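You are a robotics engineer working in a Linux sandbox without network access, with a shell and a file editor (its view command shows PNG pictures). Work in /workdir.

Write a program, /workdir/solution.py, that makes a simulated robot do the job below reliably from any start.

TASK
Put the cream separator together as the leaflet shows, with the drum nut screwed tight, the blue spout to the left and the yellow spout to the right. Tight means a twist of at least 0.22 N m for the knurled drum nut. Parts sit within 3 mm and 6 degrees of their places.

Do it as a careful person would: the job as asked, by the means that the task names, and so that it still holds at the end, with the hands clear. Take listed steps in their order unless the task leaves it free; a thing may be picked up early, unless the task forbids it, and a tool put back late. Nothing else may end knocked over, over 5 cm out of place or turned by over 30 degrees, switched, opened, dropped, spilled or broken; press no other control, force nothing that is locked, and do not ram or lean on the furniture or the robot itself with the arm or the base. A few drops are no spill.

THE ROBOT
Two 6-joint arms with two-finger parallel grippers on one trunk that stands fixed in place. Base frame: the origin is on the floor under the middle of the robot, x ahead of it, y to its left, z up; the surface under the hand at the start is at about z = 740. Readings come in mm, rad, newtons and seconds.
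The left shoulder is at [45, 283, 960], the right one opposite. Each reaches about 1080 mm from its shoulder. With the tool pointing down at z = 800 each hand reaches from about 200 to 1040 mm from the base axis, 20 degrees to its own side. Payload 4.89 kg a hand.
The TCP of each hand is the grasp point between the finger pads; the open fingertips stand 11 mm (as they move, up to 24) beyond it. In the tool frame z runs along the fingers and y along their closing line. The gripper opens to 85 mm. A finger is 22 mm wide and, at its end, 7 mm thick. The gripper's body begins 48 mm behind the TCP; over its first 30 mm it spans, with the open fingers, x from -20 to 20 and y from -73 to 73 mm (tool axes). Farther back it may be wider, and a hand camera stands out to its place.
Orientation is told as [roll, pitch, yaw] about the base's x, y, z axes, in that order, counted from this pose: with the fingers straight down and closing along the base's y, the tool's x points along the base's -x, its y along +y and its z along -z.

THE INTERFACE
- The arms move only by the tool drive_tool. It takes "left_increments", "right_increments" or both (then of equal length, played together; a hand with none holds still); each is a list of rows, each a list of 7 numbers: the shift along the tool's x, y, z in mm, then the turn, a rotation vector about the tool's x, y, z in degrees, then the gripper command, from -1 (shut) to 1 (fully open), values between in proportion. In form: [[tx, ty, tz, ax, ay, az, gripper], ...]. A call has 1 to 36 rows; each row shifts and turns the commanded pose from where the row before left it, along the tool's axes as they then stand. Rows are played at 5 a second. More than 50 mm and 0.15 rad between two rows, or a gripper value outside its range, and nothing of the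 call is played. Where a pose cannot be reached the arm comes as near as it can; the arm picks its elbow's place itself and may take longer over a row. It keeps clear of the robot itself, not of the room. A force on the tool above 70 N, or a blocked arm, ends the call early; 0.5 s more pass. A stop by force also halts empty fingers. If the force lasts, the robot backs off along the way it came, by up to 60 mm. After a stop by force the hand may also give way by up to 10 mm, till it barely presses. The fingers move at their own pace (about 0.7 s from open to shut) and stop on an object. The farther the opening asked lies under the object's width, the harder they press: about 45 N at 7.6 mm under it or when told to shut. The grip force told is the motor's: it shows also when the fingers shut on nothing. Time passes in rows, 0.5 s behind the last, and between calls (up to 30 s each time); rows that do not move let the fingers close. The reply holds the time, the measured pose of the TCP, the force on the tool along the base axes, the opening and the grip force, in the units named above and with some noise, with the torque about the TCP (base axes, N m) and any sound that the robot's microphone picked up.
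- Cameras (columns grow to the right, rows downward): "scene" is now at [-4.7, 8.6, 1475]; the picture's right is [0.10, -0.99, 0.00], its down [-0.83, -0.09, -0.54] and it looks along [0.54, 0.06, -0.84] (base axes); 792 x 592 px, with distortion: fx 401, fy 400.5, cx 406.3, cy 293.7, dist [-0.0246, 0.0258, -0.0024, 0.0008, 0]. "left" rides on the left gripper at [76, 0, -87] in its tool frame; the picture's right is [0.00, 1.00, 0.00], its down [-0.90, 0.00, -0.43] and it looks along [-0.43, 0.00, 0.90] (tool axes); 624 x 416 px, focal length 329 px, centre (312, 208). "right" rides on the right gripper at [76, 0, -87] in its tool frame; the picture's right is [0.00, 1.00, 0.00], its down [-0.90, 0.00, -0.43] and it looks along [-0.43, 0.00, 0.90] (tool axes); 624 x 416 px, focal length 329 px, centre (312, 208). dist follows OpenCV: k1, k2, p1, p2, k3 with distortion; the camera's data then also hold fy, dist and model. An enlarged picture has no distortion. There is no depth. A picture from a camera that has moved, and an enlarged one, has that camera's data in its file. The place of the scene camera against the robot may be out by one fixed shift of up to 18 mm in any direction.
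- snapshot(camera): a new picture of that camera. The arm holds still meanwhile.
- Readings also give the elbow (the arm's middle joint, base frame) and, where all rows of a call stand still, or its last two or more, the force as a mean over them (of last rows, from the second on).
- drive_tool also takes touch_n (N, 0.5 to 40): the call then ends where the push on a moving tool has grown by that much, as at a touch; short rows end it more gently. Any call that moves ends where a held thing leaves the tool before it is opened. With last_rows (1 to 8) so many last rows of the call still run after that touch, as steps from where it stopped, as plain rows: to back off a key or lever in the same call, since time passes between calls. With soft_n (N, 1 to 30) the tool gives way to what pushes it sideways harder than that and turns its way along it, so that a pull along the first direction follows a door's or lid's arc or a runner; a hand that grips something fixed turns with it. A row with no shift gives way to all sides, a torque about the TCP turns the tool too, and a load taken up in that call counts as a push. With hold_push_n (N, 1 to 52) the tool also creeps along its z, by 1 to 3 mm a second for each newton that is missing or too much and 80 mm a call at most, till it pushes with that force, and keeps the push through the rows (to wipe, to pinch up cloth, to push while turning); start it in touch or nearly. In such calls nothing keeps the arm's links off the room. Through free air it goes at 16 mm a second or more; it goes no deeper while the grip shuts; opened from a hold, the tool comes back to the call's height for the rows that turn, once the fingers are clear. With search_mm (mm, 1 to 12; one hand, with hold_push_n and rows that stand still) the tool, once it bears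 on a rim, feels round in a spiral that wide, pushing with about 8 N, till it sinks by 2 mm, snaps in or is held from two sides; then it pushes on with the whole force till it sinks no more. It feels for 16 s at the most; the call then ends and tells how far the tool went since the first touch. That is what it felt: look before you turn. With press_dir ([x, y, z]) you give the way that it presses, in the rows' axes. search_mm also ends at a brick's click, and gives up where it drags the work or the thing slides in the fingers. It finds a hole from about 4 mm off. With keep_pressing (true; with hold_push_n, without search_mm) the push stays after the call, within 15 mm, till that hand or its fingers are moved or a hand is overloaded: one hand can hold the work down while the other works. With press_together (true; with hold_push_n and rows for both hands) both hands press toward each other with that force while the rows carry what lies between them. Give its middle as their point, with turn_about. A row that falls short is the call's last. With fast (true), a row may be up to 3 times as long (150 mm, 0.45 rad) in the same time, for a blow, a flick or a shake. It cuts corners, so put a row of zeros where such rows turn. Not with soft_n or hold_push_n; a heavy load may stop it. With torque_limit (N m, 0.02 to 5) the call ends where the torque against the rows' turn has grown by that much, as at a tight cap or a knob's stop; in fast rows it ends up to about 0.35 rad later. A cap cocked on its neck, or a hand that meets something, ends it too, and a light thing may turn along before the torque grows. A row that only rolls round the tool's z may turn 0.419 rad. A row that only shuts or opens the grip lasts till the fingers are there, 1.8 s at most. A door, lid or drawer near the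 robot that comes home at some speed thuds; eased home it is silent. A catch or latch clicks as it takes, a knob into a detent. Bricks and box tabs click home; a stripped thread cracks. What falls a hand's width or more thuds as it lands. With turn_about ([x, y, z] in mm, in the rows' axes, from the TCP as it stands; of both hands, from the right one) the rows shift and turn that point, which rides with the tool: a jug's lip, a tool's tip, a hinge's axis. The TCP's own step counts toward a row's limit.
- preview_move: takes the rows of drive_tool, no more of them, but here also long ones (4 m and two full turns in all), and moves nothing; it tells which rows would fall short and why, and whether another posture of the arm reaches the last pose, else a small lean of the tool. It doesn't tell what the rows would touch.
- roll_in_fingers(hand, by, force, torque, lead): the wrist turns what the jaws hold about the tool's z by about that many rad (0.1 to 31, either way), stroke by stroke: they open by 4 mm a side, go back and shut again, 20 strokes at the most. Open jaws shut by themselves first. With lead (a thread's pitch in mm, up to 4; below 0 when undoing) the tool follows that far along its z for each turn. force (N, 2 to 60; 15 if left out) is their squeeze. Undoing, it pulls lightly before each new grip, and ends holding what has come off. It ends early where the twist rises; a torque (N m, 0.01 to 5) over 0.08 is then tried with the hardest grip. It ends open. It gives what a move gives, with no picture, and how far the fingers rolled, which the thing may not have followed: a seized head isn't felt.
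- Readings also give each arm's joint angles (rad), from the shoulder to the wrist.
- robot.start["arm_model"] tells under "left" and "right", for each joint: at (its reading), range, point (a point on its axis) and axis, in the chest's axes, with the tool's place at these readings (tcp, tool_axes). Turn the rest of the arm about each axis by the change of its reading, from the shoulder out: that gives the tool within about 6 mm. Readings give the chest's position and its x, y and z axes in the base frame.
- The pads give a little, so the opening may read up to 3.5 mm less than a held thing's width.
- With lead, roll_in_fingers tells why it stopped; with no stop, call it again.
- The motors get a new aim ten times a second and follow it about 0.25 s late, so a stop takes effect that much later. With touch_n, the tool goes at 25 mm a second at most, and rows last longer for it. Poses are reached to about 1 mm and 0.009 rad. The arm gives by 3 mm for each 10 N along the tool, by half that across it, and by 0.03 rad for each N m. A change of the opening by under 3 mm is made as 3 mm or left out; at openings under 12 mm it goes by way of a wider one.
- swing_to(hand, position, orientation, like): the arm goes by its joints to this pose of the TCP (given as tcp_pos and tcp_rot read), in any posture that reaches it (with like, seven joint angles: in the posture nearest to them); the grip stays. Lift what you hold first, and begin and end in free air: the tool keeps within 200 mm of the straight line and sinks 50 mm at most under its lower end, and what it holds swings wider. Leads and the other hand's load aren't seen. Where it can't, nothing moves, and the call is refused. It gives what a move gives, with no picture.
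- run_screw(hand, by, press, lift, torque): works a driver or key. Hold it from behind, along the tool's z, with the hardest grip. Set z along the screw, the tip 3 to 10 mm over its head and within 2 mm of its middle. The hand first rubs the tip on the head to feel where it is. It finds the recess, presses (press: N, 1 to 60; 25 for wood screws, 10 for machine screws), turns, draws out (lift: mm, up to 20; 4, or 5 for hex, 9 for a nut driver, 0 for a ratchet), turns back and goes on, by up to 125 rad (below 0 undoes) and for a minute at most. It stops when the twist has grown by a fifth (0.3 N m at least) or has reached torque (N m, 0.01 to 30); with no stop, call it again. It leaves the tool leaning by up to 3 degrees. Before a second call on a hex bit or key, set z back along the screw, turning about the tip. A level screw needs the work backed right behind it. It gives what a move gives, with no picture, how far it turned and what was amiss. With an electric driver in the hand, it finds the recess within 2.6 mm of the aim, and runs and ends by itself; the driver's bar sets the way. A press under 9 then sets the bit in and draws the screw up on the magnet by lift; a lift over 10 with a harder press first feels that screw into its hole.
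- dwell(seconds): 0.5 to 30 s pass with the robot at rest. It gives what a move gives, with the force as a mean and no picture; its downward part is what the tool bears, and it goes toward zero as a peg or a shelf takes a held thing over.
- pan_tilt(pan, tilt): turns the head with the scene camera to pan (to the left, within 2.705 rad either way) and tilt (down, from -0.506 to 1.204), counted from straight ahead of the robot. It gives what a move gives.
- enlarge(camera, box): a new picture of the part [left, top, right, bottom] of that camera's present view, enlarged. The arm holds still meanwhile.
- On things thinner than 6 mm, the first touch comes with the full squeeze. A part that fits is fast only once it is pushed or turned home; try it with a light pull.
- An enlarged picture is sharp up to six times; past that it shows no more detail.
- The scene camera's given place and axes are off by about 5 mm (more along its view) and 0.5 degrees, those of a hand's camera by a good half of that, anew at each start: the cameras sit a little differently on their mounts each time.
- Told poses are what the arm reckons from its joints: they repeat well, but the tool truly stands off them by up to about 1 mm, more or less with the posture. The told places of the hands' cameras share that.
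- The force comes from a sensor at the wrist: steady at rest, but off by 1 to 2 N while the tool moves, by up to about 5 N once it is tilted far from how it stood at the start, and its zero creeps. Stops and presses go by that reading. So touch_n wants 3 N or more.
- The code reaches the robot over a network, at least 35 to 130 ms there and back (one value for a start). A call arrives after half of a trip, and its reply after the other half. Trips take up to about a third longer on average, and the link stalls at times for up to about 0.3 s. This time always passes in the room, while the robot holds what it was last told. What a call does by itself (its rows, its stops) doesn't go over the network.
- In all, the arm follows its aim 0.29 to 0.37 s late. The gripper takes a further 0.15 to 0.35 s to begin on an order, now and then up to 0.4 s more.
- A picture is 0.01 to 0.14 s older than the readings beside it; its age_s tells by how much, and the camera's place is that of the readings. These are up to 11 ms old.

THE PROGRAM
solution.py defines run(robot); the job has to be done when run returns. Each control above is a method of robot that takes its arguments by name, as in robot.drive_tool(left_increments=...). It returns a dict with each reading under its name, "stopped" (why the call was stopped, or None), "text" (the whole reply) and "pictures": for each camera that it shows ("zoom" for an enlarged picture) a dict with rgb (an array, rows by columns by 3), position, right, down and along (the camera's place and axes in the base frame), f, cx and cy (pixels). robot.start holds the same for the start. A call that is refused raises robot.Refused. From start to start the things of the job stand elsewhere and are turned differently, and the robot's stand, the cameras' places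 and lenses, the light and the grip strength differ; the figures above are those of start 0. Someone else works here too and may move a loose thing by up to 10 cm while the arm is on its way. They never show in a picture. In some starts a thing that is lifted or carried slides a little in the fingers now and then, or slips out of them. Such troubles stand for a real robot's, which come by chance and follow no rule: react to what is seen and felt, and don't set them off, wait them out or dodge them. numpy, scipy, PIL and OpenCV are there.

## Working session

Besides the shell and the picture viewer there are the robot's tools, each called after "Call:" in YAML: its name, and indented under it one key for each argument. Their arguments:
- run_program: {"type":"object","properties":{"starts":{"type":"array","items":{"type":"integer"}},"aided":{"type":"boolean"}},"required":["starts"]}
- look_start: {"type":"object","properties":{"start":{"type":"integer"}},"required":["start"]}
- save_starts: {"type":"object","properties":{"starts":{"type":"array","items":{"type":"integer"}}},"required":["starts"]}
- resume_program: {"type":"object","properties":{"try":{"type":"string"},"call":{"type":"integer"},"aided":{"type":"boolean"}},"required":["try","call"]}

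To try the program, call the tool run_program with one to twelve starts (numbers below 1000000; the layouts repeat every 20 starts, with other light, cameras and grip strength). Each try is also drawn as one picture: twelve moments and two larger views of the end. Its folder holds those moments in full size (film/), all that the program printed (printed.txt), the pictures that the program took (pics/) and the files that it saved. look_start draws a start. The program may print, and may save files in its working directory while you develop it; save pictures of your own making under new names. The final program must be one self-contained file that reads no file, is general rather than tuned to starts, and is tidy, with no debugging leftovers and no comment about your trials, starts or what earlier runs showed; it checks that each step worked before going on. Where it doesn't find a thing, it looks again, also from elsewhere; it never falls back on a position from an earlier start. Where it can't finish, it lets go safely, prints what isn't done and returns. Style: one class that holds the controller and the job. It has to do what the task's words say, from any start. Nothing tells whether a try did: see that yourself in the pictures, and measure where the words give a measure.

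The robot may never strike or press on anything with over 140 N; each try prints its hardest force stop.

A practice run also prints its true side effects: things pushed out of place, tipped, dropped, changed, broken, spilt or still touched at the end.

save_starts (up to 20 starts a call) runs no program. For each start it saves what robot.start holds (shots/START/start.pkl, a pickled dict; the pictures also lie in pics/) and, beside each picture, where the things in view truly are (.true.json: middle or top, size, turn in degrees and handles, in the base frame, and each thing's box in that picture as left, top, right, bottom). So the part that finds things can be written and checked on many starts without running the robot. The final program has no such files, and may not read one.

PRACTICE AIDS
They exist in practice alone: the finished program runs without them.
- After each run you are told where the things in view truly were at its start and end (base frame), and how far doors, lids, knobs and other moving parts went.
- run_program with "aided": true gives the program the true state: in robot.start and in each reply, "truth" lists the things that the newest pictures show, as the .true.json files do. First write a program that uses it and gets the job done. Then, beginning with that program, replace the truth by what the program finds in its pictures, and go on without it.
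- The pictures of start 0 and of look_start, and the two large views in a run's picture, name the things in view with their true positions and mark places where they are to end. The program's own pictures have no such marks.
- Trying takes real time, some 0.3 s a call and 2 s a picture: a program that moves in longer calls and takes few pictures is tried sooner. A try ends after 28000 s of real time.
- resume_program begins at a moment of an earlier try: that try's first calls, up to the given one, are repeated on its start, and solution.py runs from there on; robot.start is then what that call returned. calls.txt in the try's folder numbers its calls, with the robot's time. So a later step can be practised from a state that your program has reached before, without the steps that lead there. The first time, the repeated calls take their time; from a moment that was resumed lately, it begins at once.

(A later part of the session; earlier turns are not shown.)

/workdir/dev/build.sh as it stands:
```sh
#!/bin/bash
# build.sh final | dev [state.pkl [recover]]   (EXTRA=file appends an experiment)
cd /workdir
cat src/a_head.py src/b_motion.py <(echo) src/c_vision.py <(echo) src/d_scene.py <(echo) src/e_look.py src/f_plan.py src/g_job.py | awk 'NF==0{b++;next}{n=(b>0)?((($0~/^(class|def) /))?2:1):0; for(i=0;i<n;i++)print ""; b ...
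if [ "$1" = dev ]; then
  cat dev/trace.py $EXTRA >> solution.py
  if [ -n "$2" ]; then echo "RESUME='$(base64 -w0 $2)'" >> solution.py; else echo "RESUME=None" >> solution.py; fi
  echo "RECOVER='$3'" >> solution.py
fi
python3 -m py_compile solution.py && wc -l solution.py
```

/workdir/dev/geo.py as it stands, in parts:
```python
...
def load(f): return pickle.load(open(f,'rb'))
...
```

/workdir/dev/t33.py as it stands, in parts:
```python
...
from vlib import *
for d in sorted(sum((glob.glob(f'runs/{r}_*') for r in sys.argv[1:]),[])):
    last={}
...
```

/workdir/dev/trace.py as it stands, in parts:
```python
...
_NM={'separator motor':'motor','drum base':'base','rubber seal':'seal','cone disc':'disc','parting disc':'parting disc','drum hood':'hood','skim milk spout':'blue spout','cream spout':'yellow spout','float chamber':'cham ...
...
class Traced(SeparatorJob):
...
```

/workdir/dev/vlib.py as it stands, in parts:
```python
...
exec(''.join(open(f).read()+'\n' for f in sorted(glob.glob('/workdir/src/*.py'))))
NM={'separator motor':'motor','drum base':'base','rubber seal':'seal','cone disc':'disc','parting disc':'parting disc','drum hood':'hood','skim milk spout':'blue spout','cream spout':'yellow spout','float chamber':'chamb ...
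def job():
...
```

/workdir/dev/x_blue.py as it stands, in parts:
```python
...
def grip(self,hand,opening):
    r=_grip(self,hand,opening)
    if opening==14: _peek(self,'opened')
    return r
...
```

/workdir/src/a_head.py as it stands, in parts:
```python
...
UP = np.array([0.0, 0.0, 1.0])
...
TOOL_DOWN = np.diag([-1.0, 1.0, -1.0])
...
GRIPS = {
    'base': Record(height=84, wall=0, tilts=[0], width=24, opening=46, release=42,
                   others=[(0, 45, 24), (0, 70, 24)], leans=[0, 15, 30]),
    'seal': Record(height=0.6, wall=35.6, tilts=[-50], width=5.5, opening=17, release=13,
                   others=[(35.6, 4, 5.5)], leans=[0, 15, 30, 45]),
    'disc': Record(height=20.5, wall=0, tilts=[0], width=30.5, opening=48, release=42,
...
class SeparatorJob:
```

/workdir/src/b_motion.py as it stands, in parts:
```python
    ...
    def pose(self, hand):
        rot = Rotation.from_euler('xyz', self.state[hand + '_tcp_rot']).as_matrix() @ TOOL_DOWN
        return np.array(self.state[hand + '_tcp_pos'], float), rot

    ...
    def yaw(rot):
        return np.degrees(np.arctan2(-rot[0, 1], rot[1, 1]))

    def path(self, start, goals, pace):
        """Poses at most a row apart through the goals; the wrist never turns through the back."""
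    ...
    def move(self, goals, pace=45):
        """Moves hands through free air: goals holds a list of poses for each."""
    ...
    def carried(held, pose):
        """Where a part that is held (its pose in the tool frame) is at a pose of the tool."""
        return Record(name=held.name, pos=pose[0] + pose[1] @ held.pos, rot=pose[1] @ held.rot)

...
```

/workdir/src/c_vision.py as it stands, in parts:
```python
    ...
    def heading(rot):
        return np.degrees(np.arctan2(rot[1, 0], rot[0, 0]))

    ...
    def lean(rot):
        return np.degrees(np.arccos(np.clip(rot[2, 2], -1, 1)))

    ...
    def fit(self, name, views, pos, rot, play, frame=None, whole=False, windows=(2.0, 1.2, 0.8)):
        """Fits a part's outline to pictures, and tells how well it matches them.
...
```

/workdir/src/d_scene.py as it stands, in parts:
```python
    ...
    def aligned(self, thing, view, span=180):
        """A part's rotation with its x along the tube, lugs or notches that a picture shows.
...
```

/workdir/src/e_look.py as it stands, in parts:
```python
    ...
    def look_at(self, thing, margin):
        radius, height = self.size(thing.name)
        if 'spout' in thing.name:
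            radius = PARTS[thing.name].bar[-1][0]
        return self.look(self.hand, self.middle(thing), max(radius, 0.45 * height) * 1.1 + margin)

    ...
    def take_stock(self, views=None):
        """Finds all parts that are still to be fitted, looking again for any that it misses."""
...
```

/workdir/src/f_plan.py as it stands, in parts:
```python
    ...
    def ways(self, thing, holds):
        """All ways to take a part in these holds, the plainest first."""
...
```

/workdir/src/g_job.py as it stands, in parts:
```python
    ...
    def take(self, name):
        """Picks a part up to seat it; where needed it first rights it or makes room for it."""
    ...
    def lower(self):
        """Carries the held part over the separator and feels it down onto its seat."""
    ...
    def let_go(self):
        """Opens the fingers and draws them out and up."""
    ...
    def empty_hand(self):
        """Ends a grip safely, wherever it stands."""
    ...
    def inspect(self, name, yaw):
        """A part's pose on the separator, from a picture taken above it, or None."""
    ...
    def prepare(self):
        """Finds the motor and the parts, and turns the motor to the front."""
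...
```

```bash
cd /workdir; for s in 35 37 39 36 33; do echo "--- $s"; awk '/===== install blue/{p=1} /===== install yellow/{p=0} p' runs/034_start$s/log.txt | grep -v "take_stock\|grip \[" | cut -c1-190; done
```

```text
--- 35
[532s c233] ===== install blue spout
[537s c235]   plan_seating [<blue spout [297.  478.3 740. ] h-100.7 l0.0 m1.32>] -> <way yaw45 lean0 hold t0 w4 usual out0> left 
[541s c237]   locate  -> <blue spout [296.5 479.5 739.6] h-100.0 l0.0 m1.10> | true-est [-0.5  0.1  0.4] yaw-100.0 tilt0 v064_locate_blue-spout 
[546s c239]   feel touch at [341.1 435.9 816.2] vs goal [ 0.4  0.6 13.2] F[-0.6, 0.3, 0.2] w16.8
[551s c243]   search [<blue spout [296.5 479.5 739.6] h-100.0 l0.0 m1.32>] -> None  
[551s c244]   plan_seating [<blue spout [348.5 488.2 740. ] h-98.5 l0.0 m1.03>] -> <way yaw45 lean0 hold t0 w4 usual out0> left 
[556s c246]   locate  -> <blue spout [349.2 487.9 739.6] h-99.2 l0.0 m1.10> | true-est [-0.6  0.7  0.4] yaw-99.0 tilt0 v066_locate_blue-spout 
[561s c248]   feel free at [393.5 443.9 802.2] vs goal [ 0.1  0.2 -0.8] F[-1.0, 0.2, -0.6] w16.8
[561s c249]   gauge m1.05 d_in_tool [0.  0.5 1. ] [ 0. -0. -0.] | true-est [-0.2  0.3  1.3] yaw-99.0 tilt0 v067_gauge_blue-spout
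[571s c253]   gauge m0.95 d_in_tool [-0.1 -2.3  3.7] [ 2.3 -0.   0.3] | true-est [-0.3  0.1  1.8] yaw90.0 tilt2 v068_gauge_blue-spout
[579s c255]   feel touch at [419.5 137.3 900.5] vs goal [0.5 0.7 5.7] F[-0.6, 0.2, 0.1] w4.8
[591s c261]   inspect [blue spout, 0] -> <blue spout [469.   97.9 839.8] h89.7 l1.7 m0.87> | true-est [ 0.1  0.3 -0.2] yaw90.0 tilt2 v069_inspect_blue-spout NOTSEATED 
[595s c263]   inspect [blue spout, 70] -> <blue spout [469.2  98.2 839.8] h87.5 l1.4 m0.89> | true-est [-1.   0.2 -0.3] yaw90.0 tilt2 v070_inspect_blue-spout NOTSEATED 
[600s c265]   inspect [blue spout, -70] -> <blue spout [468.7  97.9 839.8] h89.8 l1.7 m0.84> | true-est [ 0.4  0.3 -0.2] yaw90.0 tilt2 v071_inspect_blue-spout NOTSEATED 
[600s c265] install RAISED RuntimeError('the blue spout is not on its seat')
[600s c265] ===== recover 
[626s c282]   locate  -> <stopper [311.4 253.4 745.4] h0.0 l0.0 m1.22>  v080_locate_stopper 
[626s c282]   verify [<stopper [311.  253.6 746. ] h0.0 l0.0 m0.94>] -> None  
[626s c282] ===== install blue spout
[626s c283]   plan_seating [<blue spout [469.2  98.2 839.8] h87.5 l1.4 m0.89>] -> <way yaw5 lean1 hold t0 w4 usual out0> left 
[629s c285]   locate  -> <blue spout [469.   97.3 839.5] h90.0 l1.7 m0.88> | true-est [0.3 0.8 0.2] yaw90.0 tilt2 v081_locate_blue-spout 
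[635s c287]   feel free at [476.2  37.4 904.7] vs goal [0.8 0.9 0.6] F[-0.9, -0.4, 0.9] w17.7
[635s c288]   gauge m0.99 d_in_tool [-0.1  0.8  0.8] [-0.  0. -0.] | true-est [0.3 0.1 1.1] yaw90.0 tilt2 v082_gauge_blue-spout
[640s c292]   gauge m1.03 d_in_tool [-0.5 -2.7  4. ] [2.7 0.2 0.6] | true-est [ 0.8 -0.2  0.5] yaw89.0 tilt3 v083_gauge_blue-spout
[648s c294]   feel touch at [477.1  37.7 902. ] vs goal [1.  0.4 5.9] F[-0.1, 0.2, 0.6] w3.9
[657s c300]   inspect [blue spout, 0] -> <blue spout [471.3  99.8 838.3] h89.7 l0.3 m0.91> | true-est [-0.4  0.  -0.2] yaw90.0 tilt0 v084_inspect_blue-spout 
--- 37
[514s c231] ===== install blue spout
[520s c233]   plan_seating [<blue spout [448.8 421.2 740. ] h170.3 l0.0 m1.31>] -> <way yaw-0 lean0 hold t0 w4 usual out0> left 
[523s c235]   locate  -> <blue spout [450.  421.8 740.5] h172.9 l0.0 m1.07> | true-est [-0.3 -1.3 -0.5] yaw175.0 tilt0 v064_locate_blue-spout 
[528s c237]   feel free at [450.8 484.  803.8] vs goal [ 0.8 -0.3 -0.1] F[-0.3, -0.1, 0.6] w16.5
[528s c238]   gauge m1.03 d_in_tool [-0.2  0.2  0.8] [-0.  -0.  -1.7] | true-est [-0.3 -0.7  0.3] yaw175.0 tilt0 v065_gauge_blue-spout
[536s c242]   gauge m1.05 d_in_tool [-1.1  2.1  2.9] [-1.3 -0.1 -3.3] | true-est [-0.4  0.8  1.4] yaw93.0 tilt2 v066_gauge_blue-spout
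[544s c244]   feel touch at [587.2 156.9 901.5] vs goal [ 0.3 -0.1  5.7] F[-0.3, -0.1, 0.7] w4.3
[555s c250]   inspect [blue spout, 0] -> <blue spout [528.7 156.7 840.3] h87.4 l4.1 m0.87> | true-est [-0.1  0.2  0.3] yaw87.0 tilt4 v067_inspect_blue-spout NOTSEATED 
[559s c252]   inspect [blue spout, 70] -> <blue spout [528.9 156.9 840.2] h87.7 l4.1 m0.90> | true-est [ 0.  -0.1  0.4] yaw87.0 tilt4 v068_inspect_blue-spout NOTSEATED 
[565s c254]   inspect [blue spout, -70] -> <blue spout [528.4 156.8 840.3] h87.2 l4.1 m0.86> | true-est [0.1 0.2 0.3] yaw87.0 tilt4 v069_inspect_blue-spout NOTSEATED 
[565s c254] install RAISED RuntimeError('the blue spout is not on its seat')
[565s c254] ===== recover 
[591s c271]   locate  -> <stopper [349.  243.2 745.6] h0.0 l0.0 m1.30>  v078_locate_stopper 
[591s c271]   verify [<stopper [350.6 243.8 746. ] h0.0 l0.0 m0.80>] -> None  
[591s c271] ===== install blue spout
[591s c272]   plan_seating [<blue spout [528.9 156.9 840.2] h87.7 l4.1 m0.90>] -> <way yaw-4 lean4 hold t0 w4 usual out0> left 
[594s c274]   locate  -> <blue spout [528.3 156.4 839.9] h87.0 l4.1 m0.87> | true-est [0.1 0.5 0.7] yaw87.0 tilt4 v079_locate_blue-spout 
[599s c276]   feel free at [520.2  91.  900.4] vs goal [-0.1 -0.1  0.4] F[-0.7, -0.2, 1.0] w16.8
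[599s c277]   gauge m0.95 d_in_tool [-0.2  0.2  0.8] [ 0. -0.  0.] | true-est [-0.2  0.2  1.5] yaw87.0 tilt4 v080_gauge_blue-spout
[605s c281]   gauge m0.99 d_in_tool [-0.3 -2.4  3.4] [ 2.  -0.1  0.1] | true-est [-0.8 -0.   1.1] yaw90.0 tilt2 v081_gauge_blue-spout
[612s c283]   feel touch at [523.6  90.1 902.2] vs goal [ 0.6 -0.6  6. ] F[-0.4, 0.1, 1.6] w4.3
[621s c289]   inspect [blue spout, 0] -> <blue spout [525.5 152.8 838.3] h90.3 l0.1 m0.88> | true-est [-0.4  0.2 -0.2] yaw90.0 tilt0 v082_inspect_blue-spout 
--- 39
[504s c231] ===== install blue spout
[510s c233]   plan_seating [<blue spout [302.7 554.7 740. ] h-77.8 l0.0 m1.05>] -> <way yaw-30 lean0 hold t0 w4 usual out0> left 
[514s c235]   locate  -> <blue spout [302.  555.1 740.1] h-77.5 l0.0 m1.03> | true-est [-0.3 -0.8 -0.1] yaw-77.0 tilt0 v064_locate_blue-spout 
[519s c237]   feel free at [333.  608.9 804. ] vs goal [-0.3 -0.3  0.5] F[0.0, -0.4, 0.2] w17.1
[519s c238]   gauge m0.97 d_in_tool [0.4 0.1 0.8] [-0.  0.  0.] | true-est [-0.  -1.   0.7] yaw-77.0 tilt0 v065_gauge_blue-spout
[528s c242]   gauge m0.95 d_in_tool [0.8 2.1 3.9] [-1.9  0.7  0. ] | true-est [-0.8  0.1  1. ] yaw90.0 tilt2 v066_gauge_blue-spout
[536s c244]   feel touch at [428.4 102.4 901.7] vs goal [ 0.4 -1.4  4.9] F[0.0, -0.8, 0.8] w3.6
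[548s c250]   inspect [blue spout, 0] -> <blue spout [465.5 153.7 840.5] h89.5 l5.9 m0.81> | true-est [-0.8 -0.5  0. ] yaw90.0 tilt6 v067_inspect_blue-spout NOTSEATED 
[552s c252]   inspect [blue spout, 70] -> <blue spout [465.4 153.9 840.4] h89.8 l5.8 m0.78> | true-est [-0.6 -0.7  0.1] yaw90.0 tilt6 v068_inspect_blue-spout NOTSEATED 
[559s c254]   inspect [blue spout, -70] -> <blue spout [465.3 153.2 840.3] h90.2 l6.0 m0.78> | true-est [-0.3  0.1  0.2] yaw90.0 tilt6 v069_inspect_blue-spout NOTSEATED 
[559s c254] install RAISED RuntimeError('the blue spout is not on its seat')
[559s c254] ===== recover 
[585s c271]   locate  -> <stopper [288.2 246.  745.3] h0.0 l0.0 m1.30>  v078_locate_stopper 
[585s c271]   verify [<stopper [288.6 247.  746. ] h0.0 l0.0 m0.86>] -> None  
[585s c271] ===== install blue spout
[585s c272]   plan_seating [<blue spout [465.5 153.7 840.5] h89.5 l5.9 m0.81>] -> <way yaw-6 lean6 hold t0 w4 usual out0> left 
[588s c274]   locate  -> <blue spout [465.6 153.  839.9] h89.6 l5.8 m0.79> | true-est [-0.8  0.3  0.6] yaw90.0 tilt6 v079_locate_blue-spout 
[594s c276]   feel free at [464.8  86.8 900.2] vs goal [ 0.3 -0.3  0.4] F[0.1, -0.8, 0.8] w17.6
[594s c277]   gauge m0.85 d_in_tool [0.4 0.  0.6] [ 0. -0. -0.] | true-est [-0.3  0.2  1.2] yaw90.0 tilt6 v080_gauge_blue-spout
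[599s c281]   gauge m0.97 d_in_tool [-0.6 -2.1  2.9] [ 1.6 -0.2  0.3] | true-est [ 0.1 -0.1  1.5] yaw89.0 tilt2 v081_gauge_blue-spout
[607s c283]   feel touch at [464.8  88.2 901.6] vs goal [0.2 0.2 5.6] F[0.0, -1.1, 1.5] w3.9
[615s c289]   inspect [blue spout, 0] -> <blue spout [470.7 150.4 838.1] h89.8 l0.2 m0.83> | true-est [-0.9 -0.4 -0.1] yaw90.0 tilt0 v082_inspect_blue-spout 
--- 36
[604s c273] ===== install blue spout
[610s c275]   plan_seating [<blue spout [381.3 352.2 740. ] h-3.5 l0.0 m1.31>] -> <way yaw-0 lean0 hold t0 w4 usual out0> left 
[613s c277]   locate  -> <blue spout [380.8 353.4 740.4] h-3.5 l0.0 m1.10> | true-est [ 0.3 -0.7 -0.4] yaw-4.0 tilt0 v079_locate_blue-spout 
[618s c279]   feel free at [381.4 415.4 803.4] vs goal [ 0.6 -0.5 -0.4] F[-1.3, 0.3, -0.2] w17.3
[618s c280]   gauge m1.07 d_in_tool [-0.3  0.4  1. ] [ 0. -0. -0.] | true-est [-0.  -1.   0.6] yaw-4.0 tilt0 v080_gauge_blue-spout
[626s c284]   gauge m1.04 d_in_tool [-0.6  2.5  3.4] [-1.7 -0.  -0.6] | true-est [ 0.2 -0.3  1.2] yaw90.0 tilt2 v081_gauge_blue-spout
[635s c286]   feel touch at [494.   86.1 901.4] vs goal [-0.6  0.1  5.8] F[-1.2, 0.4, 0.6] w4.3
[646s c292]   inspect [blue spout, 0] -> <blue spout [556.5  89.9 838.2] h89.1 l0.2 m0.91> | true-est [ 0.1  0.1 -0.1] yaw90.0 tilt0 v082_inspect_blue-spout 
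--- 33
[511s c231] ===== install blue spout
[517s c233]   plan_seating [<blue spout [310.6 421.1 740. ] h93.1 l0.0 m1.34>] -> <way yaw30 lean0 hold t0 w4 usual out0> left 
[520s c235]   locate  -> <blue spout [310.4 420.2 739.9] h92.6 l0.0 m1.10> | true-est [-0.1  0.9  0.1] yaw93.0 tilt0 v064_locate_blue-spout 
[525s c237]   feel free at [341.9 366.6 803.4] vs goal [0.2 0.6 0.1] F[-0.4, 0.2, 0.6] w17.1
[525s c238]   gauge m1.04 d_in_tool [0.3 0.3 0.7] [ 0. -0.  0.] | true-est [0.3 0.7 0.8] yaw93.0 tilt0 v065_gauge_blue-spout
[534s c242]   gauge m0.83 d_in_tool [-2.5 -1.   2.9] [ 1.4 -2.2  0.6] | true-est [ 0.4 -1.  -3.2] yaw89.0 tilt4 v066_gauge_blue-spout
[541s c244]   feel touch at [481.6  89.7 901.7] vs goal [-0.   0.8  5.8] F[-1.1, 0.9, 1.0] w3.7
[550s c250]   inspect [blue spout, 0] -> <blue spout [452.5 144.1 838.3] h89.6 l0.1 m0.90> | true-est [ 0.3 -0.2 -0.3] yaw90.0 tilt0 v067_inspect_blue-spout 
```

```bash
cd /workdir; ls -d runs/03*; for r in 030 031 032 033; do echo "== $r"; cat runs/${r}_*/printed.txt | cut -c1-160 | tail -40; done; cat dev/x_blue2.py; grep -n "grip \[" runs/034_start37/log.txt | sed -n 23,32p
```

```text
runs/030_start31
runs/031_start31
runs/032_start31
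runs/033_start31
runs/034_start20
runs/034_start22
runs/034_start24
runs/034_start31
runs/034_start32
runs/034_start33
runs/034_start34
runs/034_start35
runs/034_start36
runs/034_start37
runs/034_start38
runs/034_start39
== 030
before [ 435.7   51.9 1006.5] [  1.9  -0.4 -14.7] [-0.1, 0.3, -0.7] [-0.09, -0.01, 0.03] [([451.0, 141.0, 979.0], 90.0, 0)]
goal [435.1  52.3 895.9] [  1.8  -0.6 -14.8]
touch [436.   51.3 901.5] [  2.   -0.4 -14.7] [-0.3, 0.7, 2.2] [0.02, 0.05, 0.02] [([452.0, 141.0, 875.0], 90.0, 0)]
clock: 594.0
left_tcp_pos: [436.0, 51.3, 901.5]
left_tcp_rot: [0.035, -0.003, -0.257]
left_wrist_force: [-0.3, 0.7, 2.2]
left_moment: [0.02, 0.05, 0.02]
left_width: 4.3
left_finger_force: 38.5
left_joint angles: [0.534, 0.227, 0.0, 1.97, 2.19, 1.606, 0.279]
left_elbow: [139.1, 364.9, 1373.7]
right_tcp_pos: [429.2, -369.7, 1099.8]
right_tcp_rot: [0.002, -0.005, -0.003]
right_wrist_force: [-0.9, 0.7
opened [436.   51.3 901.5] [  2.   -0.4 -14.7] [-0.2, 0.0, -0.1] [0.0, -0.06, -0.01] [([450.0, 144.0, 881.0], 92.0, 8)]
left [435.5  50.3 974.2] [  2.   -0.4 -14.7] [-0.1, 0.1, -0.3] [-0.04, -0.03, -0.02] [([450.0, 144.0, 881.0], 92.0, 8)]
== 031
start [435.8  51.5 901.6] 4.3 [-0.1, -0.1, 0.1] [-0.01, -0.05, 0.0] [([452.0, 141.0, 875.0], 90.0, 0)]
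w12 [435.9  51.4 901.6] 12.1 [-0.4, -0.2, 0.3] [0.01, -0.05, -0.01] [([455.0, 143.0, 880.0], 85.0, 6)]
w15 [435.9  51.4 901.6] 14.8 [0.0, -0.4, 0.4] [0.03, 0.0, -0.01] [([455.0, 143.0, 880.0], 85.0, 6)]
w18 [435.9  51.4 901.6] 18.0 [-0.6, 0.1, 0.3] [-0.03, -0.09, -0.01] [([455.0, 143.0, 880.0], 85.0, 6)]
w21 [435.9  51.4 901.6] 20.9 [-0.3, -0.3, -0.1] [0.03, -0.04, -0.01] [([455.0, 143.0, 880.0], 85.0, 6)]
w24 [435.9  51.4 901.6] 23.9 [-0.3, -0.1, 0.2] [-0.01, -0.04, -0.01] [([455.0, 143.0, 880.0], 85.0, 6)]
w27 [435.9  51.  901.8] 26.8 [-0.3, -1.9, 0.6] [-0.07, -0.05, -0.04] [([455.0, 143.0, 880.0], 85.0, 5)]
w30 [435.8  50.4 902. ] 29.5 [-0.1, -2.5, 0.6] [-0.03, -0.06, -0.03] [([455.0, 143.0, 880.0], 85.0, 5)]
[610s c268] end
== 032
start [435.9  51.4 901.7] 4.3 [-0.1, -0.1, 0.1] [-0.01, -0.05, 0.0] [([452.0, 141.0, 875.0], 90.0, 0)]
w3.2 [436.   51.2 901.9] 4.9 [-0.3, -0.3, 0.4] [-0.07, -0.13, -0.03] [([451.0, 141.0, 878.0], 92.0, 2)]
   grip force 18.2 597.3
w6.4 [435.9  51.3 901.8] 5.6 [-0.3, 0.2, 0.0] [-0.04, -0.03, 0.0] [([450.0, 141.0, 875.0], 92.0, 0)]
   grip force 0.1 599.3
w9.6 [435.9  51.3 901.8] 9.2 [-0.3, -0.1, 0.2] [-0.01, -0.04, 0.0] [([450.0, 141.0, 875.0], 92.0, 0)]
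   grip force 0.1 601.3
w14 [435.9  51.3 901.8] 14.4 [-0.1, -0.1, -0.2] [0.0, -0.01, 0.0] [([450.0, 141.0, 875.0], 92.0, 0)]
   grip force 0.1 602.9
[603s c262] end
== 033
direct   -15 [0 0 0 0 0] tilt 0.0
3.2      1 [ 2  0  0 -3  0] tilt 0.0
3.2-6.4  1 [0 0 0 0 0] tilt 0.0
6        20 [-1  0  0  0 -1] tilt 0.0
direct   26 [-1  0 -1  0 -1] tilt 0.0
3.2      -36 [-1  0  0 -1  0] tilt 0.0
3.2-6.4  -34 [0 0 0 0 0] tilt 0.0
6        32 [0 0 0 0 1] tilt 2.0
direct   27 [-1 -1 -1  1 -1] tilt 0.0
3.2      -14 [-2  0 -3  1  2] tilt 3.0
3.2-6.4  -10 [ 0 -1 -4 -1 -1] tilt 0.0
6        28 [-1  0 -4  0 -1] tilt 0.0
direct   3 [-1 -1 -1  1  1] tilt 2.0
3.2      -22 [-2  0 -2  0  1] tilt 2.0
3.2-6.4  30 [ 0  0 -2  1  0] tilt 0.0
6        -19 [-1  0 -1  1  1] tilt 2.0
direct   -2 [-1 -1 -2  1  1] tilt 2.0
3.2      10 [-1  0 -1  1 -1] tilt 0.0
3.2-6.4  4 [0 0 0 0 0] tilt 0.0
6        -25 [0 0 0 0 0] tilt 2.0
direct   -32 [0 0 0 0 0] tilt 0.0
3.2      31 [-2  0 -3  0 -1] tilt 0.0
3.2-6.4  13 [ 1  0 -3 -1 -2] tilt 0.0
6        25 [0 0 0 0 0] tilt 0.0
direct   5 [-1  0 -2  0  0] tilt 1.0
3.2      29 [-2  0 -2  0  2] tilt 4.0
3.2-6.4  -11 [-1 -1 -1  0  0] tilt 4.0
6        4 [-1  0 -1  0 -1] tilt 0.0
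direct   17 [-1 -1 -1  1  0] tilt 1.0
3.2      -23 [-1  0 -2  1  0] tilt 1.0
3.2-6.4  -11 [-2 -1 -3  0  0] tilt 1.0
6        -32 [ 0  0  0 -1  0] tilt 0.0
[1571s c865] end
def _peek(self,tag,name='skim milk spout'):
    self.ctx.append(tag); self.look(self.hand); self.ctx.pop()
    t=[t for t in self.truth if t['name']==name]
    pos,rot=self.pose(self.hand)
    print(tag,pos,self.state[self.hand+'_width'],self.state[self.hand+'_wrist_force'],self.state[self.hand+'_moment'],[(x['centre'],x['yaw'],x['tilt']) for x in t])
def assemble(self):
    self.state=self.call('dwell',seconds=0.5); self.hand='left'; self.aim={h:self.pose(h) for h in SIDE}
    _peek(self,'start')
    for w in(3.2,6.4,9.6,14):
        SeparatorJob.grip(self,'left',w); _peek(self,f'w{w}'); print('   grip force',self.state['left_finger_force'],self.state['clock'])
Traced.assemble=assemble
115:[398s c219]   grip [right, 0] -> 38.00  
122:[511s c228]   grip [right, 54] -> 53.90  
129:[530s c239]   grip [left, 0] -> 4.30  
132:[546s c245]   grip [left, 3.20] -> 4.30  
133:[548s c246]   grip [left, 6.40] -> 5.50  
134:[549s c247]   grip [left, 14] -> 13.60  
148:[601s c278]   grip [left, 0] -> 4.30  
151:[614s c284]   grip [left, 3.20] -> 4.30  
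152:[615s c285]   grip [left, 6.40] -> 6.10  
153:[617s c286]   grip [left, 14] -> 13.90  
```

```bash
cd /workdir; cat > dev/t43.py <<'E'
"""last true headings/tilts of spouts and motor"""
import sys; sys.path.insert(0,'dev')
from vlib import *
for d in sorted(sum((glob.glob(f'runs/{r}_*') for r in sys.argv[1:]),[])):
    last={}; at={}
    for f in sorted(glob.glob(d+'/v*.pkl')):
        p=pickle.load(open(f,'rb'))
        for t in p['truth'] or []:
            if t['name'] in NM and t['name']!='cone disc':
                last[NM[t['name']]]=t
                if 'inspect_'+NM[t['name']].replace(' ','-') in f: at[NM[t['name']]]=t
    m=np.array(last['motor']['centre'][:2],float)
    def off(t):
        c=np.array(t['centre'][:2],float)
        if 'spout' in t['name']: a=np.radians(t['yaw']); c-=29*np.array([np.cos(a),np.sin(a)])
        return np.linalg.norm(c-m).round(1)
    print(d[5:].ljust(12),'motor',last['motor']['yaw'],*[f"{n[:4]} {at[n]['yaw']}->{last[n]['yaw']} t{last[n]['tilt']}" for n in('blue spout','yellow spout')],'|',*[f"{n[:4]} {off(last[n])}" for n in('blue spout','yellow spout','chamber','float','bowl','stopper') if n in last])
E
python3 dev/t43.py 029 034
```

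```text
029_start20  motor -90.0 blue 91.0->91.0 t0 yell -90.0->-90.0 t0 | blue 0.5 yell 0.0 cham 0.0 floa 0.0 bowl 1.4
029_start21  motor -90.0 blue 90.0->90.0 t0 yell -90.0->-89.0 t0 | blue 0.0 yell 0.5 cham 0.0 floa 1.0 bowl 0.0
029_start22  motor -90.0 blue 91.0->91.0 t0 yell -90.0->-90.0 t0 | blue 0.5 yell 0.0 cham 1.4 floa 1.4 bowl 1.0
029_start23  motor -91.0 blue 89.0->89.0 t0 yell -90.0->-90.0 t0 | blue 0.5 yell 1.0 cham 1.0 floa 1.0 bowl 1.0
029_start24  motor -91.0 blue 86.0->87.0 t0 yell -93.0->-93.0 t0 | blue 0.5 yell 1.2 cham 1.0 floa 1.0 bowl 1.0
029_start25  motor -90.0 blue 90.0->90.0 t0 yell -90.0->-90.0 t0 | blue 0.0 yell 0.0 cham 1.0 floa 1.4 bowl 2.2
029_start26  motor -90.0 blue 89.0->89.0 t0 yell -88.0->-87.0 t0 | blue 1.1 yell 0.5 cham 1.4 floa 1.0 bowl 1.0
029_start27  motor -90.0 blue 91.0->91.0 t0 yell -89.0->-90.0 t0 | blue 1.5 yell 2.0 cham 1.0 floa 2.0 bowl 1.0
029_start28  motor -90.0 blue 88.0->89.0 t0 yell -89.0->-89.0 t0 | blue 1.5 yell 0.5 cham 0.0 floa 1.0 bowl 0.0
029_start29  motor -92.0 blue 90.0->90.0 t0 yell -90.0->-90.0 t0 | blue 0.0 yell 0.0 cham 1.0 floa 0.0 bowl 1.0
029_start30  motor -91.0 blue 90.0->90.0 t0 yell -90.0->-90.0 t0 | blue 1.0 yell 1.4 cham 1.0 floa 1.0 bowl 1.0
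029_start31  motor -91.0 blue 89.0->89.0 t0 yell -90.0->-90.0 t0 | blue 1.1 yell 1.4 cham 0.0 floa 1.0 bowl 1.0
034_start20  motor -90.0 blue 89.0->89.0 t0 yell -90.0->-90.0 t0 | blue 0.5 yell 0.0 cham 0.0 floa 1.0 bowl 0.0
034_start22  motor -91.0 blue 90.0->90.0 t0 yell -90.0->-90.0 t0 | blue 1.4 yell 0.0 cham 1.4 floa 1.0 bowl 1.0
034_start24  motor -91.0 blue 87.0->87.0 t0 yell -91.0->-91.0 t0 | blue 1.1 yell 1.1 cham 0.0 floa 0.0 bowl 1.0
034_start31  motor -91.0 blue 90.0->90.0 t0 yell -90.0->-90.0 t0 | blue 1.0 yell 0.0 cham 1.4 floa 1.4 bowl 2.2
034_start32  motor -93.0 blue 90.0->90.0 t0 yell -91.0->-91.0 t0 | blue 1.0 yell 1.1 cham 1.0 floa 0.0 bowl 1.4
034_start33  motor -92.0 blue 90.0->90.0 t0 yell -90.0->-90.0 t0 | blue 1.0 yell 0.0 cham 1.0 floa 0.0 bowl 1.0
034_start34  motor -89.0 blue 91.0->92.0 t0 yell -90.0->-88.0 t0 | blue 1.0 yell 0.0 cham 1.0 floa 0.0 bowl 1.4
034_start35  motor -89.0 blue 90.0->90.0 t0 yell -90.0->-90.0 t0 | blue 1.4 yell 1.0 cham 1.4 floa 1.4 bowl 1.0
034_start36  motor -89.0 blue 90.0->90.0 t0 yell -90.0->-90.0 t0 | blue 1.0 yell 1.0 cham 2.0 floa 1.4 bowl 2.2
034_start37  motor -90.0 blue 90.0->90.0 t0 yell -91.0->-91.0 t0 | blue 2.0 yell 2.1 cham 2.2 floa 3.2 bowl 3.2
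034_start38  motor -91.0 blue 89.0->89.0 t0 yell -90.0->-90.0 t0 | blue 1.1 yell 0.0 cham 0.0 floa 0.0 bowl 0.0
034_start39  motor -90.0 blue 90.0->90.0 t0 yell -90.0->-90.0 t0 | blue 0.0 yell 1.0 cham 0.0 floa 1.0 bowl 1.4
```

```bash
cd /workdir; cat > dev/t44.py <<'E'
"""true xy of motor and upper parts at each inspect"""
import sys; sys.path.insert(0,'dev')
from vlib import *
d=sys.argv[1]
for f in sorted(glob.glob(d+'/v*inspect*.pkl')):
    p=pickle.load(open(f,'rb')); o=[]
    for t in p['truth'] or []:
        n=NM.get(t['name'])
        if n in('motor','base','hood','blue spout','yellow spout','chamber','float','bowl','stopper'):
            c=np.array(t['centre'][:2],float)
            if 'spout' in t['name']: a=np.radians(t['yaw']); c-=29*np.array([np.cos(a),np.sin(a)])
            o.append(f'{n[:4]}{c.round(1).tolist()}')
    print(f.split('/')[-1][:-4].ljust(28),*o)
E
python3 dev/t44.py runs/034_start37 | tail -14; grep -n "inspect \[" runs/034_start37/log.txt | tail -8 | cut -c1-170; grep -o "'left': array([^)]*), 'right': array([^)]*)" runs/034_start37/log.txt | tail -1;  grep "feel touch" runs/034_start37/log.txt | tail -7
```

```text
v047_inspect_disc            moto[525.0, 153.0] base[525.0, 153.0] hood[492.0, -280.0] blue[449.9, 421.5] yell[355.5, -198.1] cham[628.0, 323.0] floa[481.0, 305.0] bowl[643.0, 526.0]
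v051_inspect_disc            moto[525.0, 153.0] base[525.0, 153.0] hood[492.0, -280.0] blue[449.9, 421.5] yell[355.5, -198.1] cham[628.0, 323.0] floa[481.0, 305.0] bowl[643.0, 526.0]
v055_inspect_parting-disc    moto[525.0, 153.0] base[525.0, 153.0] hood[492.0, -280.0] blue[449.9, 421.5] yell[355.5, -198.1] cham[628.0, 323.0] floa[481.0, 305.0] bowl[643.0, 526.0]
v059_inspect_hood            moto[525.0, 153.0] base[525.0, 153.0] hood[526.0, 153.0] blue[449.9, 421.5] yell[355.5, -198.1] cham[628.0, 323.0] floa[481.0, 305.0] bowl[643.0, 526.0]
v063_inspect_nut             moto[525.0, 153.0] base[525.0, 153.0] hood[525.0, 153.0] blue[449.9, 421.5] yell[355.5, -198.1] cham[628.0, 323.0] floa[481.0, 305.0] bowl[643.0, 526.0]
v067_inspect_blue-spout      moto[525.0, 155.0] base[525.0, 154.0] hood[526.0, 154.0] blue[526.5, 155.0] yell[355.5, -198.1] cham[628.0, 323.0] floa[481.0, 305.0] bowl[643.0, 526.0]
v068_inspect_blue-spout      moto[525.0, 155.0] base[525.0, 154.0] hood[526.0, 154.0] blue[526.5, 155.0] yell[355.5, -198.1] cham[628.0, 323.0] floa[481.0, 305.0] bowl[643.0, 526.0]
v069_inspect_blue-spout      moto[525.0, 155.0] base[525.0, 154.0] hood[526.0, 154.0] blue[526.5, 155.0] yell[355.5, -198.1] cham[628.0, 323.0] floa[481.0, 305.0] bowl[643.0, 526.0]
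v082_inspect_blue-spout      moto[525.0, 155.0] base[525.0, 154.0] hood[526.0, 154.0] blue[525.0, 153.0] yell[355.5, -198.1] cham[628.0, 323.0] floa[481.0, 305.0] bowl[643.0, 526.0]
v086_inspect_yellow-spout    moto[525.0, 155.0] base[525.0, 154.0] hood[526.0, 154.0] blue[525.0, 153.0] yell[524.5, 153.0] cham[628.0, 323.0] floa[481.0, 305.0] bowl[643.0, 526.0]
v090_inspect_chamber         moto[525.0, 155.0] base[525.0, 154.0] hood[526.0, 154.0] blue[525.0, 153.0] yell[524.5, 153.0] cham[525.0, 153.0] floa[481.0, 305.0] bowl[643.0, 526.0]
v094_inspect_float           moto[525.0, 155.0] base[525.0, 154.0] hood[526.0, 154.0] blue[525.0, 153.0] yell[524.5, 153.0] cham[525.0, 153.0] floa[525.0, 153.0] bowl[643.0, 526.0]
v098_inspect_bowl            moto[525.0, 155.0] base[525.0, 154.0] hood[526.0, 154.0] blue[525.0, 153.0] yell[524.5, 153.0] cham[525.0, 153.0] floa[525.0, 152.0] bowl[526.0, 153.0]
v102_inspect_stopper         moto[525.0, 155.0] base[525.0, 154.0] hood[526.0, 154.0] blue[525.0, 153.0] yell[524.5, 153.0] cham[524.0, 153.0] floa[524.0, 152.0] bowl[524.0, 152.0]
136:[559s c252]   inspect [blue spout, 70] -> <blue spout [528.9 156.9 840.2] h87.7 l4.1 m0.90> | true-est [ 0.  -0.1  0.4] yaw87.0 tilt4 v068_inspect_blue-spout NOTSEATE
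137:[565s c254]   inspect [blue spout, -70] -> <blue spout [528.4 156.8 840.3] h87.2 l4.1 m0.86> | true-est [0.1 0.2 0.3] yaw87.0 tilt4 v069_inspect_blue-spout NOTSEATED 
154:[621s c289]   inspect [blue spout, 0] -> <blue spout [525.5 152.8 838.3] h90.3 l0.1 m0.88> | true-est [-0.4  0.2 -0.2] yaw90.0 tilt0 v082_inspect_blue-spout 
166:[655s c308]   inspect [yellow spout, 0] -> <yellow spout [524.4 152.8 884.4] h-90.8 l0.1 m1.11> | true-est [-0.   0.2 -0.4] yaw-91.0 tilt0 v086_inspect_yellow-spout 
176:[684s c325]   inspect [chamber, -0.11] -> <chamber [525.2 152.7 910.6] h0.0 l0.6 m0.98> | true-est [ 0.   0.2 -0.6] yaw-93.0 tilt0 v090_inspect_chamber 
186:[710s c341]   inspect [float, -0.08] -> <float [525.1 152.3 940.9] h0.0 l0.2 m0.66> | true-est [-0.1  0.6  0.1] yaw-164.0 tilt0 v094_inspect_float 
196:[739s c357]   inspect [bowl, -0.02] -> <bowl [525.7 152.4 964.8] h-0.0 l0.1 m1.08> | true-est [ 0.2  0.6 -0.8] yaw-10.0 tilt0 v098_inspect_bowl 
206:[768s c373]   inspect [stopper, -0.00] -> <stopper [524.5 152.  971.8] h0.0 l0.3 m1.26>  v102_inspect_stopper 
'left': array([525., 153.]), 'right': array([525.1, 153.1])
[544s c244]   feel touch at [587.2 156.9 901.5] vs goal [ 0.3 -0.1  5.7] F[-0.3, -0.1, 0.7] w4.3
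[612s c283]   feel touch at [523.6  90.1 902.2] vs goal [ 0.6 -0.6  6. ] F[-0.4, 0.1, 1.6] w4.3
[647s c302]   feel touch at [531.2 214.3 927.3] vs goal [ 0.  -0.4  6.4] F[0.4, 0.6, 1.4] w3.5
[679s c321]   feel touch at [525.3 153.1 971.5] vs goal [0.1 0.2 6.2] F[-0.2, -0.1, 2.0] w58.0
[704s c337]   feel touch at [520.  152.5 983.5] vs goal [ 0.  -0.4  6.5] F[-0.4, -0.3, 1.4] w12.8
[734s c353]   feel touch at [ 525.8  152.7 1002.9] vs goal [ 0.6 -0.2  6.6] F[-0.3, 0.1, 1.5] w21.5
[763s c369]   feel touch at [ 523.8  152.5 1077. ] vs goal [-0.2 -0.2  4.4] F[-0.2, 0.0, 1.6] w22.0
```

```bash
cd /workdir; cat dev/trace.py | head -120
```

```text
# ---- development tracing (not part of the final program)
import pickle as _pk, time as _tm, traceback as _tb
from PIL import Image as _Im
np.set_printoptions(suppress=True, precision=1, linewidth=200)
_NM={'separator motor':'motor','drum base':'base','rubber seal':'seal','cone disc':'disc','parting disc':'parting disc','drum hood':'hood','skim milk spout':'blue spout','cream spout':'yellow spout','float chamber':'chamber','float':'float','milk bowl':'bowl','milk stopper':'stopper','knurled drum nut':'nut'}
def _f(x):
    if isinstance(x,Record) and hasattr(x,'hold'): return f"<way yaw{SeparatorJob.yaw(x.rot):.0f} lean{SeparatorJob.lean(x.rot@TOOL_DOWN):.0f} hold t{x.hold.tilt} w{x.hold.width} {'usual' if x.hold.usual else x.hold.pos} out{np.linalg.norm(x.out):.0f}>"
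    if isinstance(x,Record) and hasattr(x,'pos'):
        s=f"<{x.name} {np.round(x.pos,1)} h{SeparatorJob.heading(x.rot):.1f} l{SeparatorJob.lean(x.rot):.1f}"
        return s+(f" m{x.match:.2f}>" if hasattr(x,'match') else '>')
    if isinstance(x,Record): return '<view>'
    if isinstance(x,(list,tuple)): return '['+', '.join(map(_f,x))+']' if not(len(x) and isinstance(x[0],Record) and hasattr(x[0],'image')) else '<views>'
    if isinstance(x,np.ndarray) and x.shape==(3,3): return f'R(yaw{SeparatorJob.yaw(x):.0f} lean{SeparatorJob.lean(x@TOOL_DOWN):.0f})'
    if isinstance(x,np.ndarray): return str(np.round(x,1))
    if isinstance(x,float): return f'{x:.2f}'
    return str(x)[:70]
class Traced(SeparatorJob):
    n=0; pics=0; ctx=[]; truth=None; last_pic=None
    def build(self):
        try: SeparatorJob.build(self)
        except Exception as e:
            if not isinstance(e,RuntimeError): _tb.print_exc(file=__import__('sys').stdout)
            raise
    def say(self,*a):
        line=' '.join([f"[{self.state['clock']:.0f}s c{self.n}]",*map(str,a)])
        open('log.txt','a').write(line+'\n')
        if any(k in line for k in('heard','  search','set_down','] end')) or 'STOP' in line and 'torque asked' not in line: print(line[:120])
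    def call(self,control,**k):
        r=super().call(control,**k); self.n+=1
        if r.get('truth') is not None: self.truth=r['truth']
        if control!='preview_move':
            heard=[l for l in r['text'].split('\n') if l.startswith('heard')]
            if heard: self.say('   ',heard)
            if r.get('stopped') and 'as was asked' not in r['stopped']: self.say('   STOP',r['stopped'][:150])
        elif 'every row is in reach' not in r: self.say('   preview',r['text'][:200].replace('\n',' '))
        if control=='roll_in_fingers': self.say('   roll',r.get('fingers rolled'),r.get('strokes'),self.pose(k['hand'])[0])
        return r
    def make_view(self,hand,picture,tcp,width):
        self.pics+=1; tag=f"v{self.pics:03d}_{self.ctx[-1] if self.ctx else ''}".replace(' ','-'); self.last_pic=tag
        p={k:v for k,v in picture.items() if k!='rgb'}
        p.update(hand=hand,tcp=(tcp,self.pose(hand)[1]),width=width,truth=self.truth,offsets=self.offsets[hand],cloth=self.cloth,load=self.load and vars(self.load),stack=[vars(t) for t in self.stack],loose=[vars(t) for t in self.loose],table=self.edges_of_table,leaflet=self.leaflet,board=self.board)
        _pk.dump(p,open(tag+'.pkl','wb')); _Im.fromarray(picture['rgb']).save(tag+'.png')
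        return super().make_view(hand,picture,tcp,width)
    def true(self,thing):
        c=[t for t in self.truth or [] if _NM.get(t['name'])==thing.name]
        if not c: return ''
        mid=thing.pos+thing.rot@[29*('spout' in thing.name),0,self.size(thing.name)[1]/2]
        t=min(c,key=lambda t:np.linalg.norm(np.array(t['centre'])-mid))
        return f"| true-est {np.round(np.array(t['centre'])-mid,1)} yaw{t['yaw']} tilt{t['tilt']}"
    def save_state(self):
        d={k:v for k,v in vars(self).items() if k not in('robot','state','truth') and not callable(v)}
        def plain(v):
            if isinstance(v,Record): return {'__rec':{k:plain(x) for k,x in vars(v).items()}}
            if isinstance(v,list): return [plain(x) for x in v]
            return v
        _pk.dump({k:plain(v) for k,v in d.items()},open(f'state_c{self.n:04d}.pkl','wb'))
    def feel(self,hand,pos,rot,*a,**k):
        r=super().feel(hand,pos,rot,*a,**k)
        self.say('  feel','touch' if r else 'free',f"at {self.pose(hand)[0]} vs goal {self.pose(hand)[0]-pos} F{self.state[hand+'_wrist_force']} w{self.state[hand+'_width']}")
        return r
    def restore(self):
        def rec(v):
            if isinstance(v,dict) and '__rec' in v: return Record(**{k:rec(x) for k,x in v['__rec'].items()})
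            if isinstance(v,list): return [rec(x) for x in v]
            return v
        import base64
        vars(self).update({k:rec(v) for k,v in _pk.loads(base64.b64decode(RESUME)).items()})
        self.robot.start.setdefault('pictures',{})
        for h in SIDE: self.robot.start['pictures'].setdefault(h,{'f':self.__dict__.get('f0',{}).get(h,328.6)})
def _wrap(name):
    def method(self,*a,**k):
        what=next((x.name if isinstance(x,Record) else x for x in a if isinstance(x,Record) and hasattr(x,'name') or isinstance(x,str) and x in PARTS),self.load.name if self.load else '')
        if name in('install','recover'): self.say('=====',name,what); self.save_state()
        self.ctx.append(name+'_'+what); t=_tm.process_time()
        try: r=getattr(SeparatorJob,name)(self,*a,**k)
        except Exception as e:
            if not hasattr(e,'told'): self.say(name,'RAISED',repr(e)[:200]); e.told=1
            raise
        finally: self.ctx.pop()
        extra=''
        if name in('locate','inspect','recognise'): extra=(self.true(r) if r else '')+' '+str(self.last_pic)+(' NOTSEATED' if name=='inspect' and not(r and r.seated) else '')
        if name=='gauge':
            before=a[0]; extra=f'm{r.match:.2f} d_in_tool {np.round(r.pos-before.pos,1)} {np.round(np.degrees(Rotation.from_matrix(r.rot@before.rot.T).as_rotvec()),1)} '+self.true(self.carried(r,self.pose(self.hand)))+' '+self.last_pic
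            self.say('  gauge',extra); return r
        if name=='locate': a=()
        if name.startswith('plan'): extra=self.hand
        if name=='take_stock': extra=' '.join(f'{t.name[:4]}({t.pos[0]:.0f},{t.pos[1]:.0f}){getattr(t,"match",0):.2f}' for t in self.loose)+f' leaflet {np.array(self.leaflet)} table {np.array(self.edges_of_table)}'; a=()
        if name in('find_motor','face_motor','measure_motor'): extra=_f(self.stack[0])+self.true(self.stack[0])+str(self.axis)
        if name not in('install','take','survey','recover'): self.say(' ',name,_f(list(a)) if a else '','->',_f(r),extra,f'cpu{_tm.process_time()-t:.1f}' if _tm.process_time()-t>2 else '')
        return r
    setattr(Traced,name,method)
for _n in 'install recover take plan_seating plan_shift locate search gauge inspect grip find_motor take_stock face_motor survey calibrate set_down measure_motor examine recognise verify'.split(): _wrap(_n)
def run(robot):
    if 'left_tcp_pos' not in robot.start: robot.start.update(robot.dwell(seconds=0.5))
    job=Traced(robot)
    try:
        if RESUME: job.restore(); job.prepare=(job.recover if RECOVER else lambda: None)
        else: job.f0={h:robot.start['pictures'][h]['f'] for h in SIDE}
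        job.assemble()
    except Exception: _tb.print_exc(file=__import__('sys').stdout)
    job.say('end')
```

```bash
cd /workdir; df -h . | tail -1; cat > dev/x_blue4.py <<'E'
import json as _js
def _tru(self,name):
    t=[t for t in self.truth if _NM.get(t['name'])==name]
    return [*t[0]['centre'],t[0]['yaw'],t[0]['tilt']] if t else None
def _see(self,part):
    v=self.look_at(part,10)
    s=self.fit(part.name,[v],part.pos,part.rot,(1.5,1.5,1.5,1.5,1.5,0))
    w=self.fit(part.name,[v],part.pos,part.rot,(4,4,5,6,6,0),windows=(6.,4.,2.,1.2,.8))
    s=w if w.match>s.match+.08 else s
    r=self.aligned(s,v,15)
    if r is not None: s.rot=r
    return s
def assemble(self):
    name='blue spout'; V=['h39','h39 eased','h44','h39 soft','h39 lift','h35']
    self.prepare()
    rng=np.random.default_rng(int(self.stack[0].pos[0]*100)); ways=SeparatorJob.ways
    m0=None; grip=self.grip
    for k in range(36):
        key=V[(k+int(self.axis['left'][0]*0))%6] if k else V[rng.integers(6)]
        GRIPS[name].height=int(key[1:3])
        self.grip=(lambda h,w: grip(h,1.5 if w==0 else w)) if 'soft' in key else grip
        try:
            self.take(name); self.lower()
        except RuntimeError as e:
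            print(k,key,e)
            try: self.empty_hand(); self.loose=[t for t in self.loose if t.name!=name]; self.take_stock()
            except RuntimeError as e: print(e); break
            continue
        hand=self.hand
        if 'lift' in key: self.move({hand:[(self.aim[hand][0]+1.5*UP,self.aim[hand][1])]})
        part=self.carried(self.load,self.pose(hand)); a=_see(self,part); ta=_tru(self,name); ma=_tru(self,'motor')
        st=dict(w=self.state[hand+'_width'],gf=self.state[hand+'_finger_force'],F=self.state[hand+'_wrist_force'],M=self.state[hand+'_moment'],pos=self.pose(hand)[0].tolist(),yaw=self.yaw(self.aim[hand][1]),side=self.hold.side,held=self.load.pos.tolist(),droop=self.lean(self.aim[hand][1]@TOOL_DOWN))
        if 'eased' in key: grip(hand,3.2); grip(hand,6.4)
        grip(hand,14)
        b=_see(self,a); tb=_tru(self,name); mb=_tru(self,'motor')
        R=self.pose(hand)[1]
        open('exp.jsonl','a').write(_js.dumps(dict(k=k,key=key,a=[*a.pos,self.heading(a.rot),self.lean(a.rot),a.match],b=[*b.pos,self.heading(b.rot),self.lean(b.rot),b.match],d=((b.pos-a.pos)@R).tolist(),ta=ta,tb=tb,ma=ma,mb=mb,axis=self.axis[hand].tolist(),**st),default=float)+'\n')
        side=self.hold.side; self.hold=Record(**{**vars(self.hold),'side':0}); self.let_go()
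        seen=self.inspect(name,0)
        if not seen: print(k,'lost'); break
        m=_tru(self,'motor')
        if m:
            m=np.array(m[:2],float)
            if m0 is None: m0=m
            if np.linalg.norm(m-m0)>1.2: self.axis={h:x+m-m0 for h,x in self.axis.items()}; m0=m
        self.loose.append(seen)
        want=rng.uniform(-70,70)
        self.ways=lambda thing,holds: sorted(ways(self,thing,holds),key=lambda w:abs(self.yaw(w.rot)-want)+w.cost+np.linalg.norm(w.out))
Traced.assemble=assemble
Traced.say=lambda self,*a: open('log.txt','a').write(' '.join([f"[{self.state['clock']:.0f}s c{self.n}]",*map(str,a)])+'\n')
E
EXTRA=dev/x_blue4.py dev/build.sh dev
```

```text
/dev/vda        252G  5.2G   76G   7% /
1849 solution.py
```

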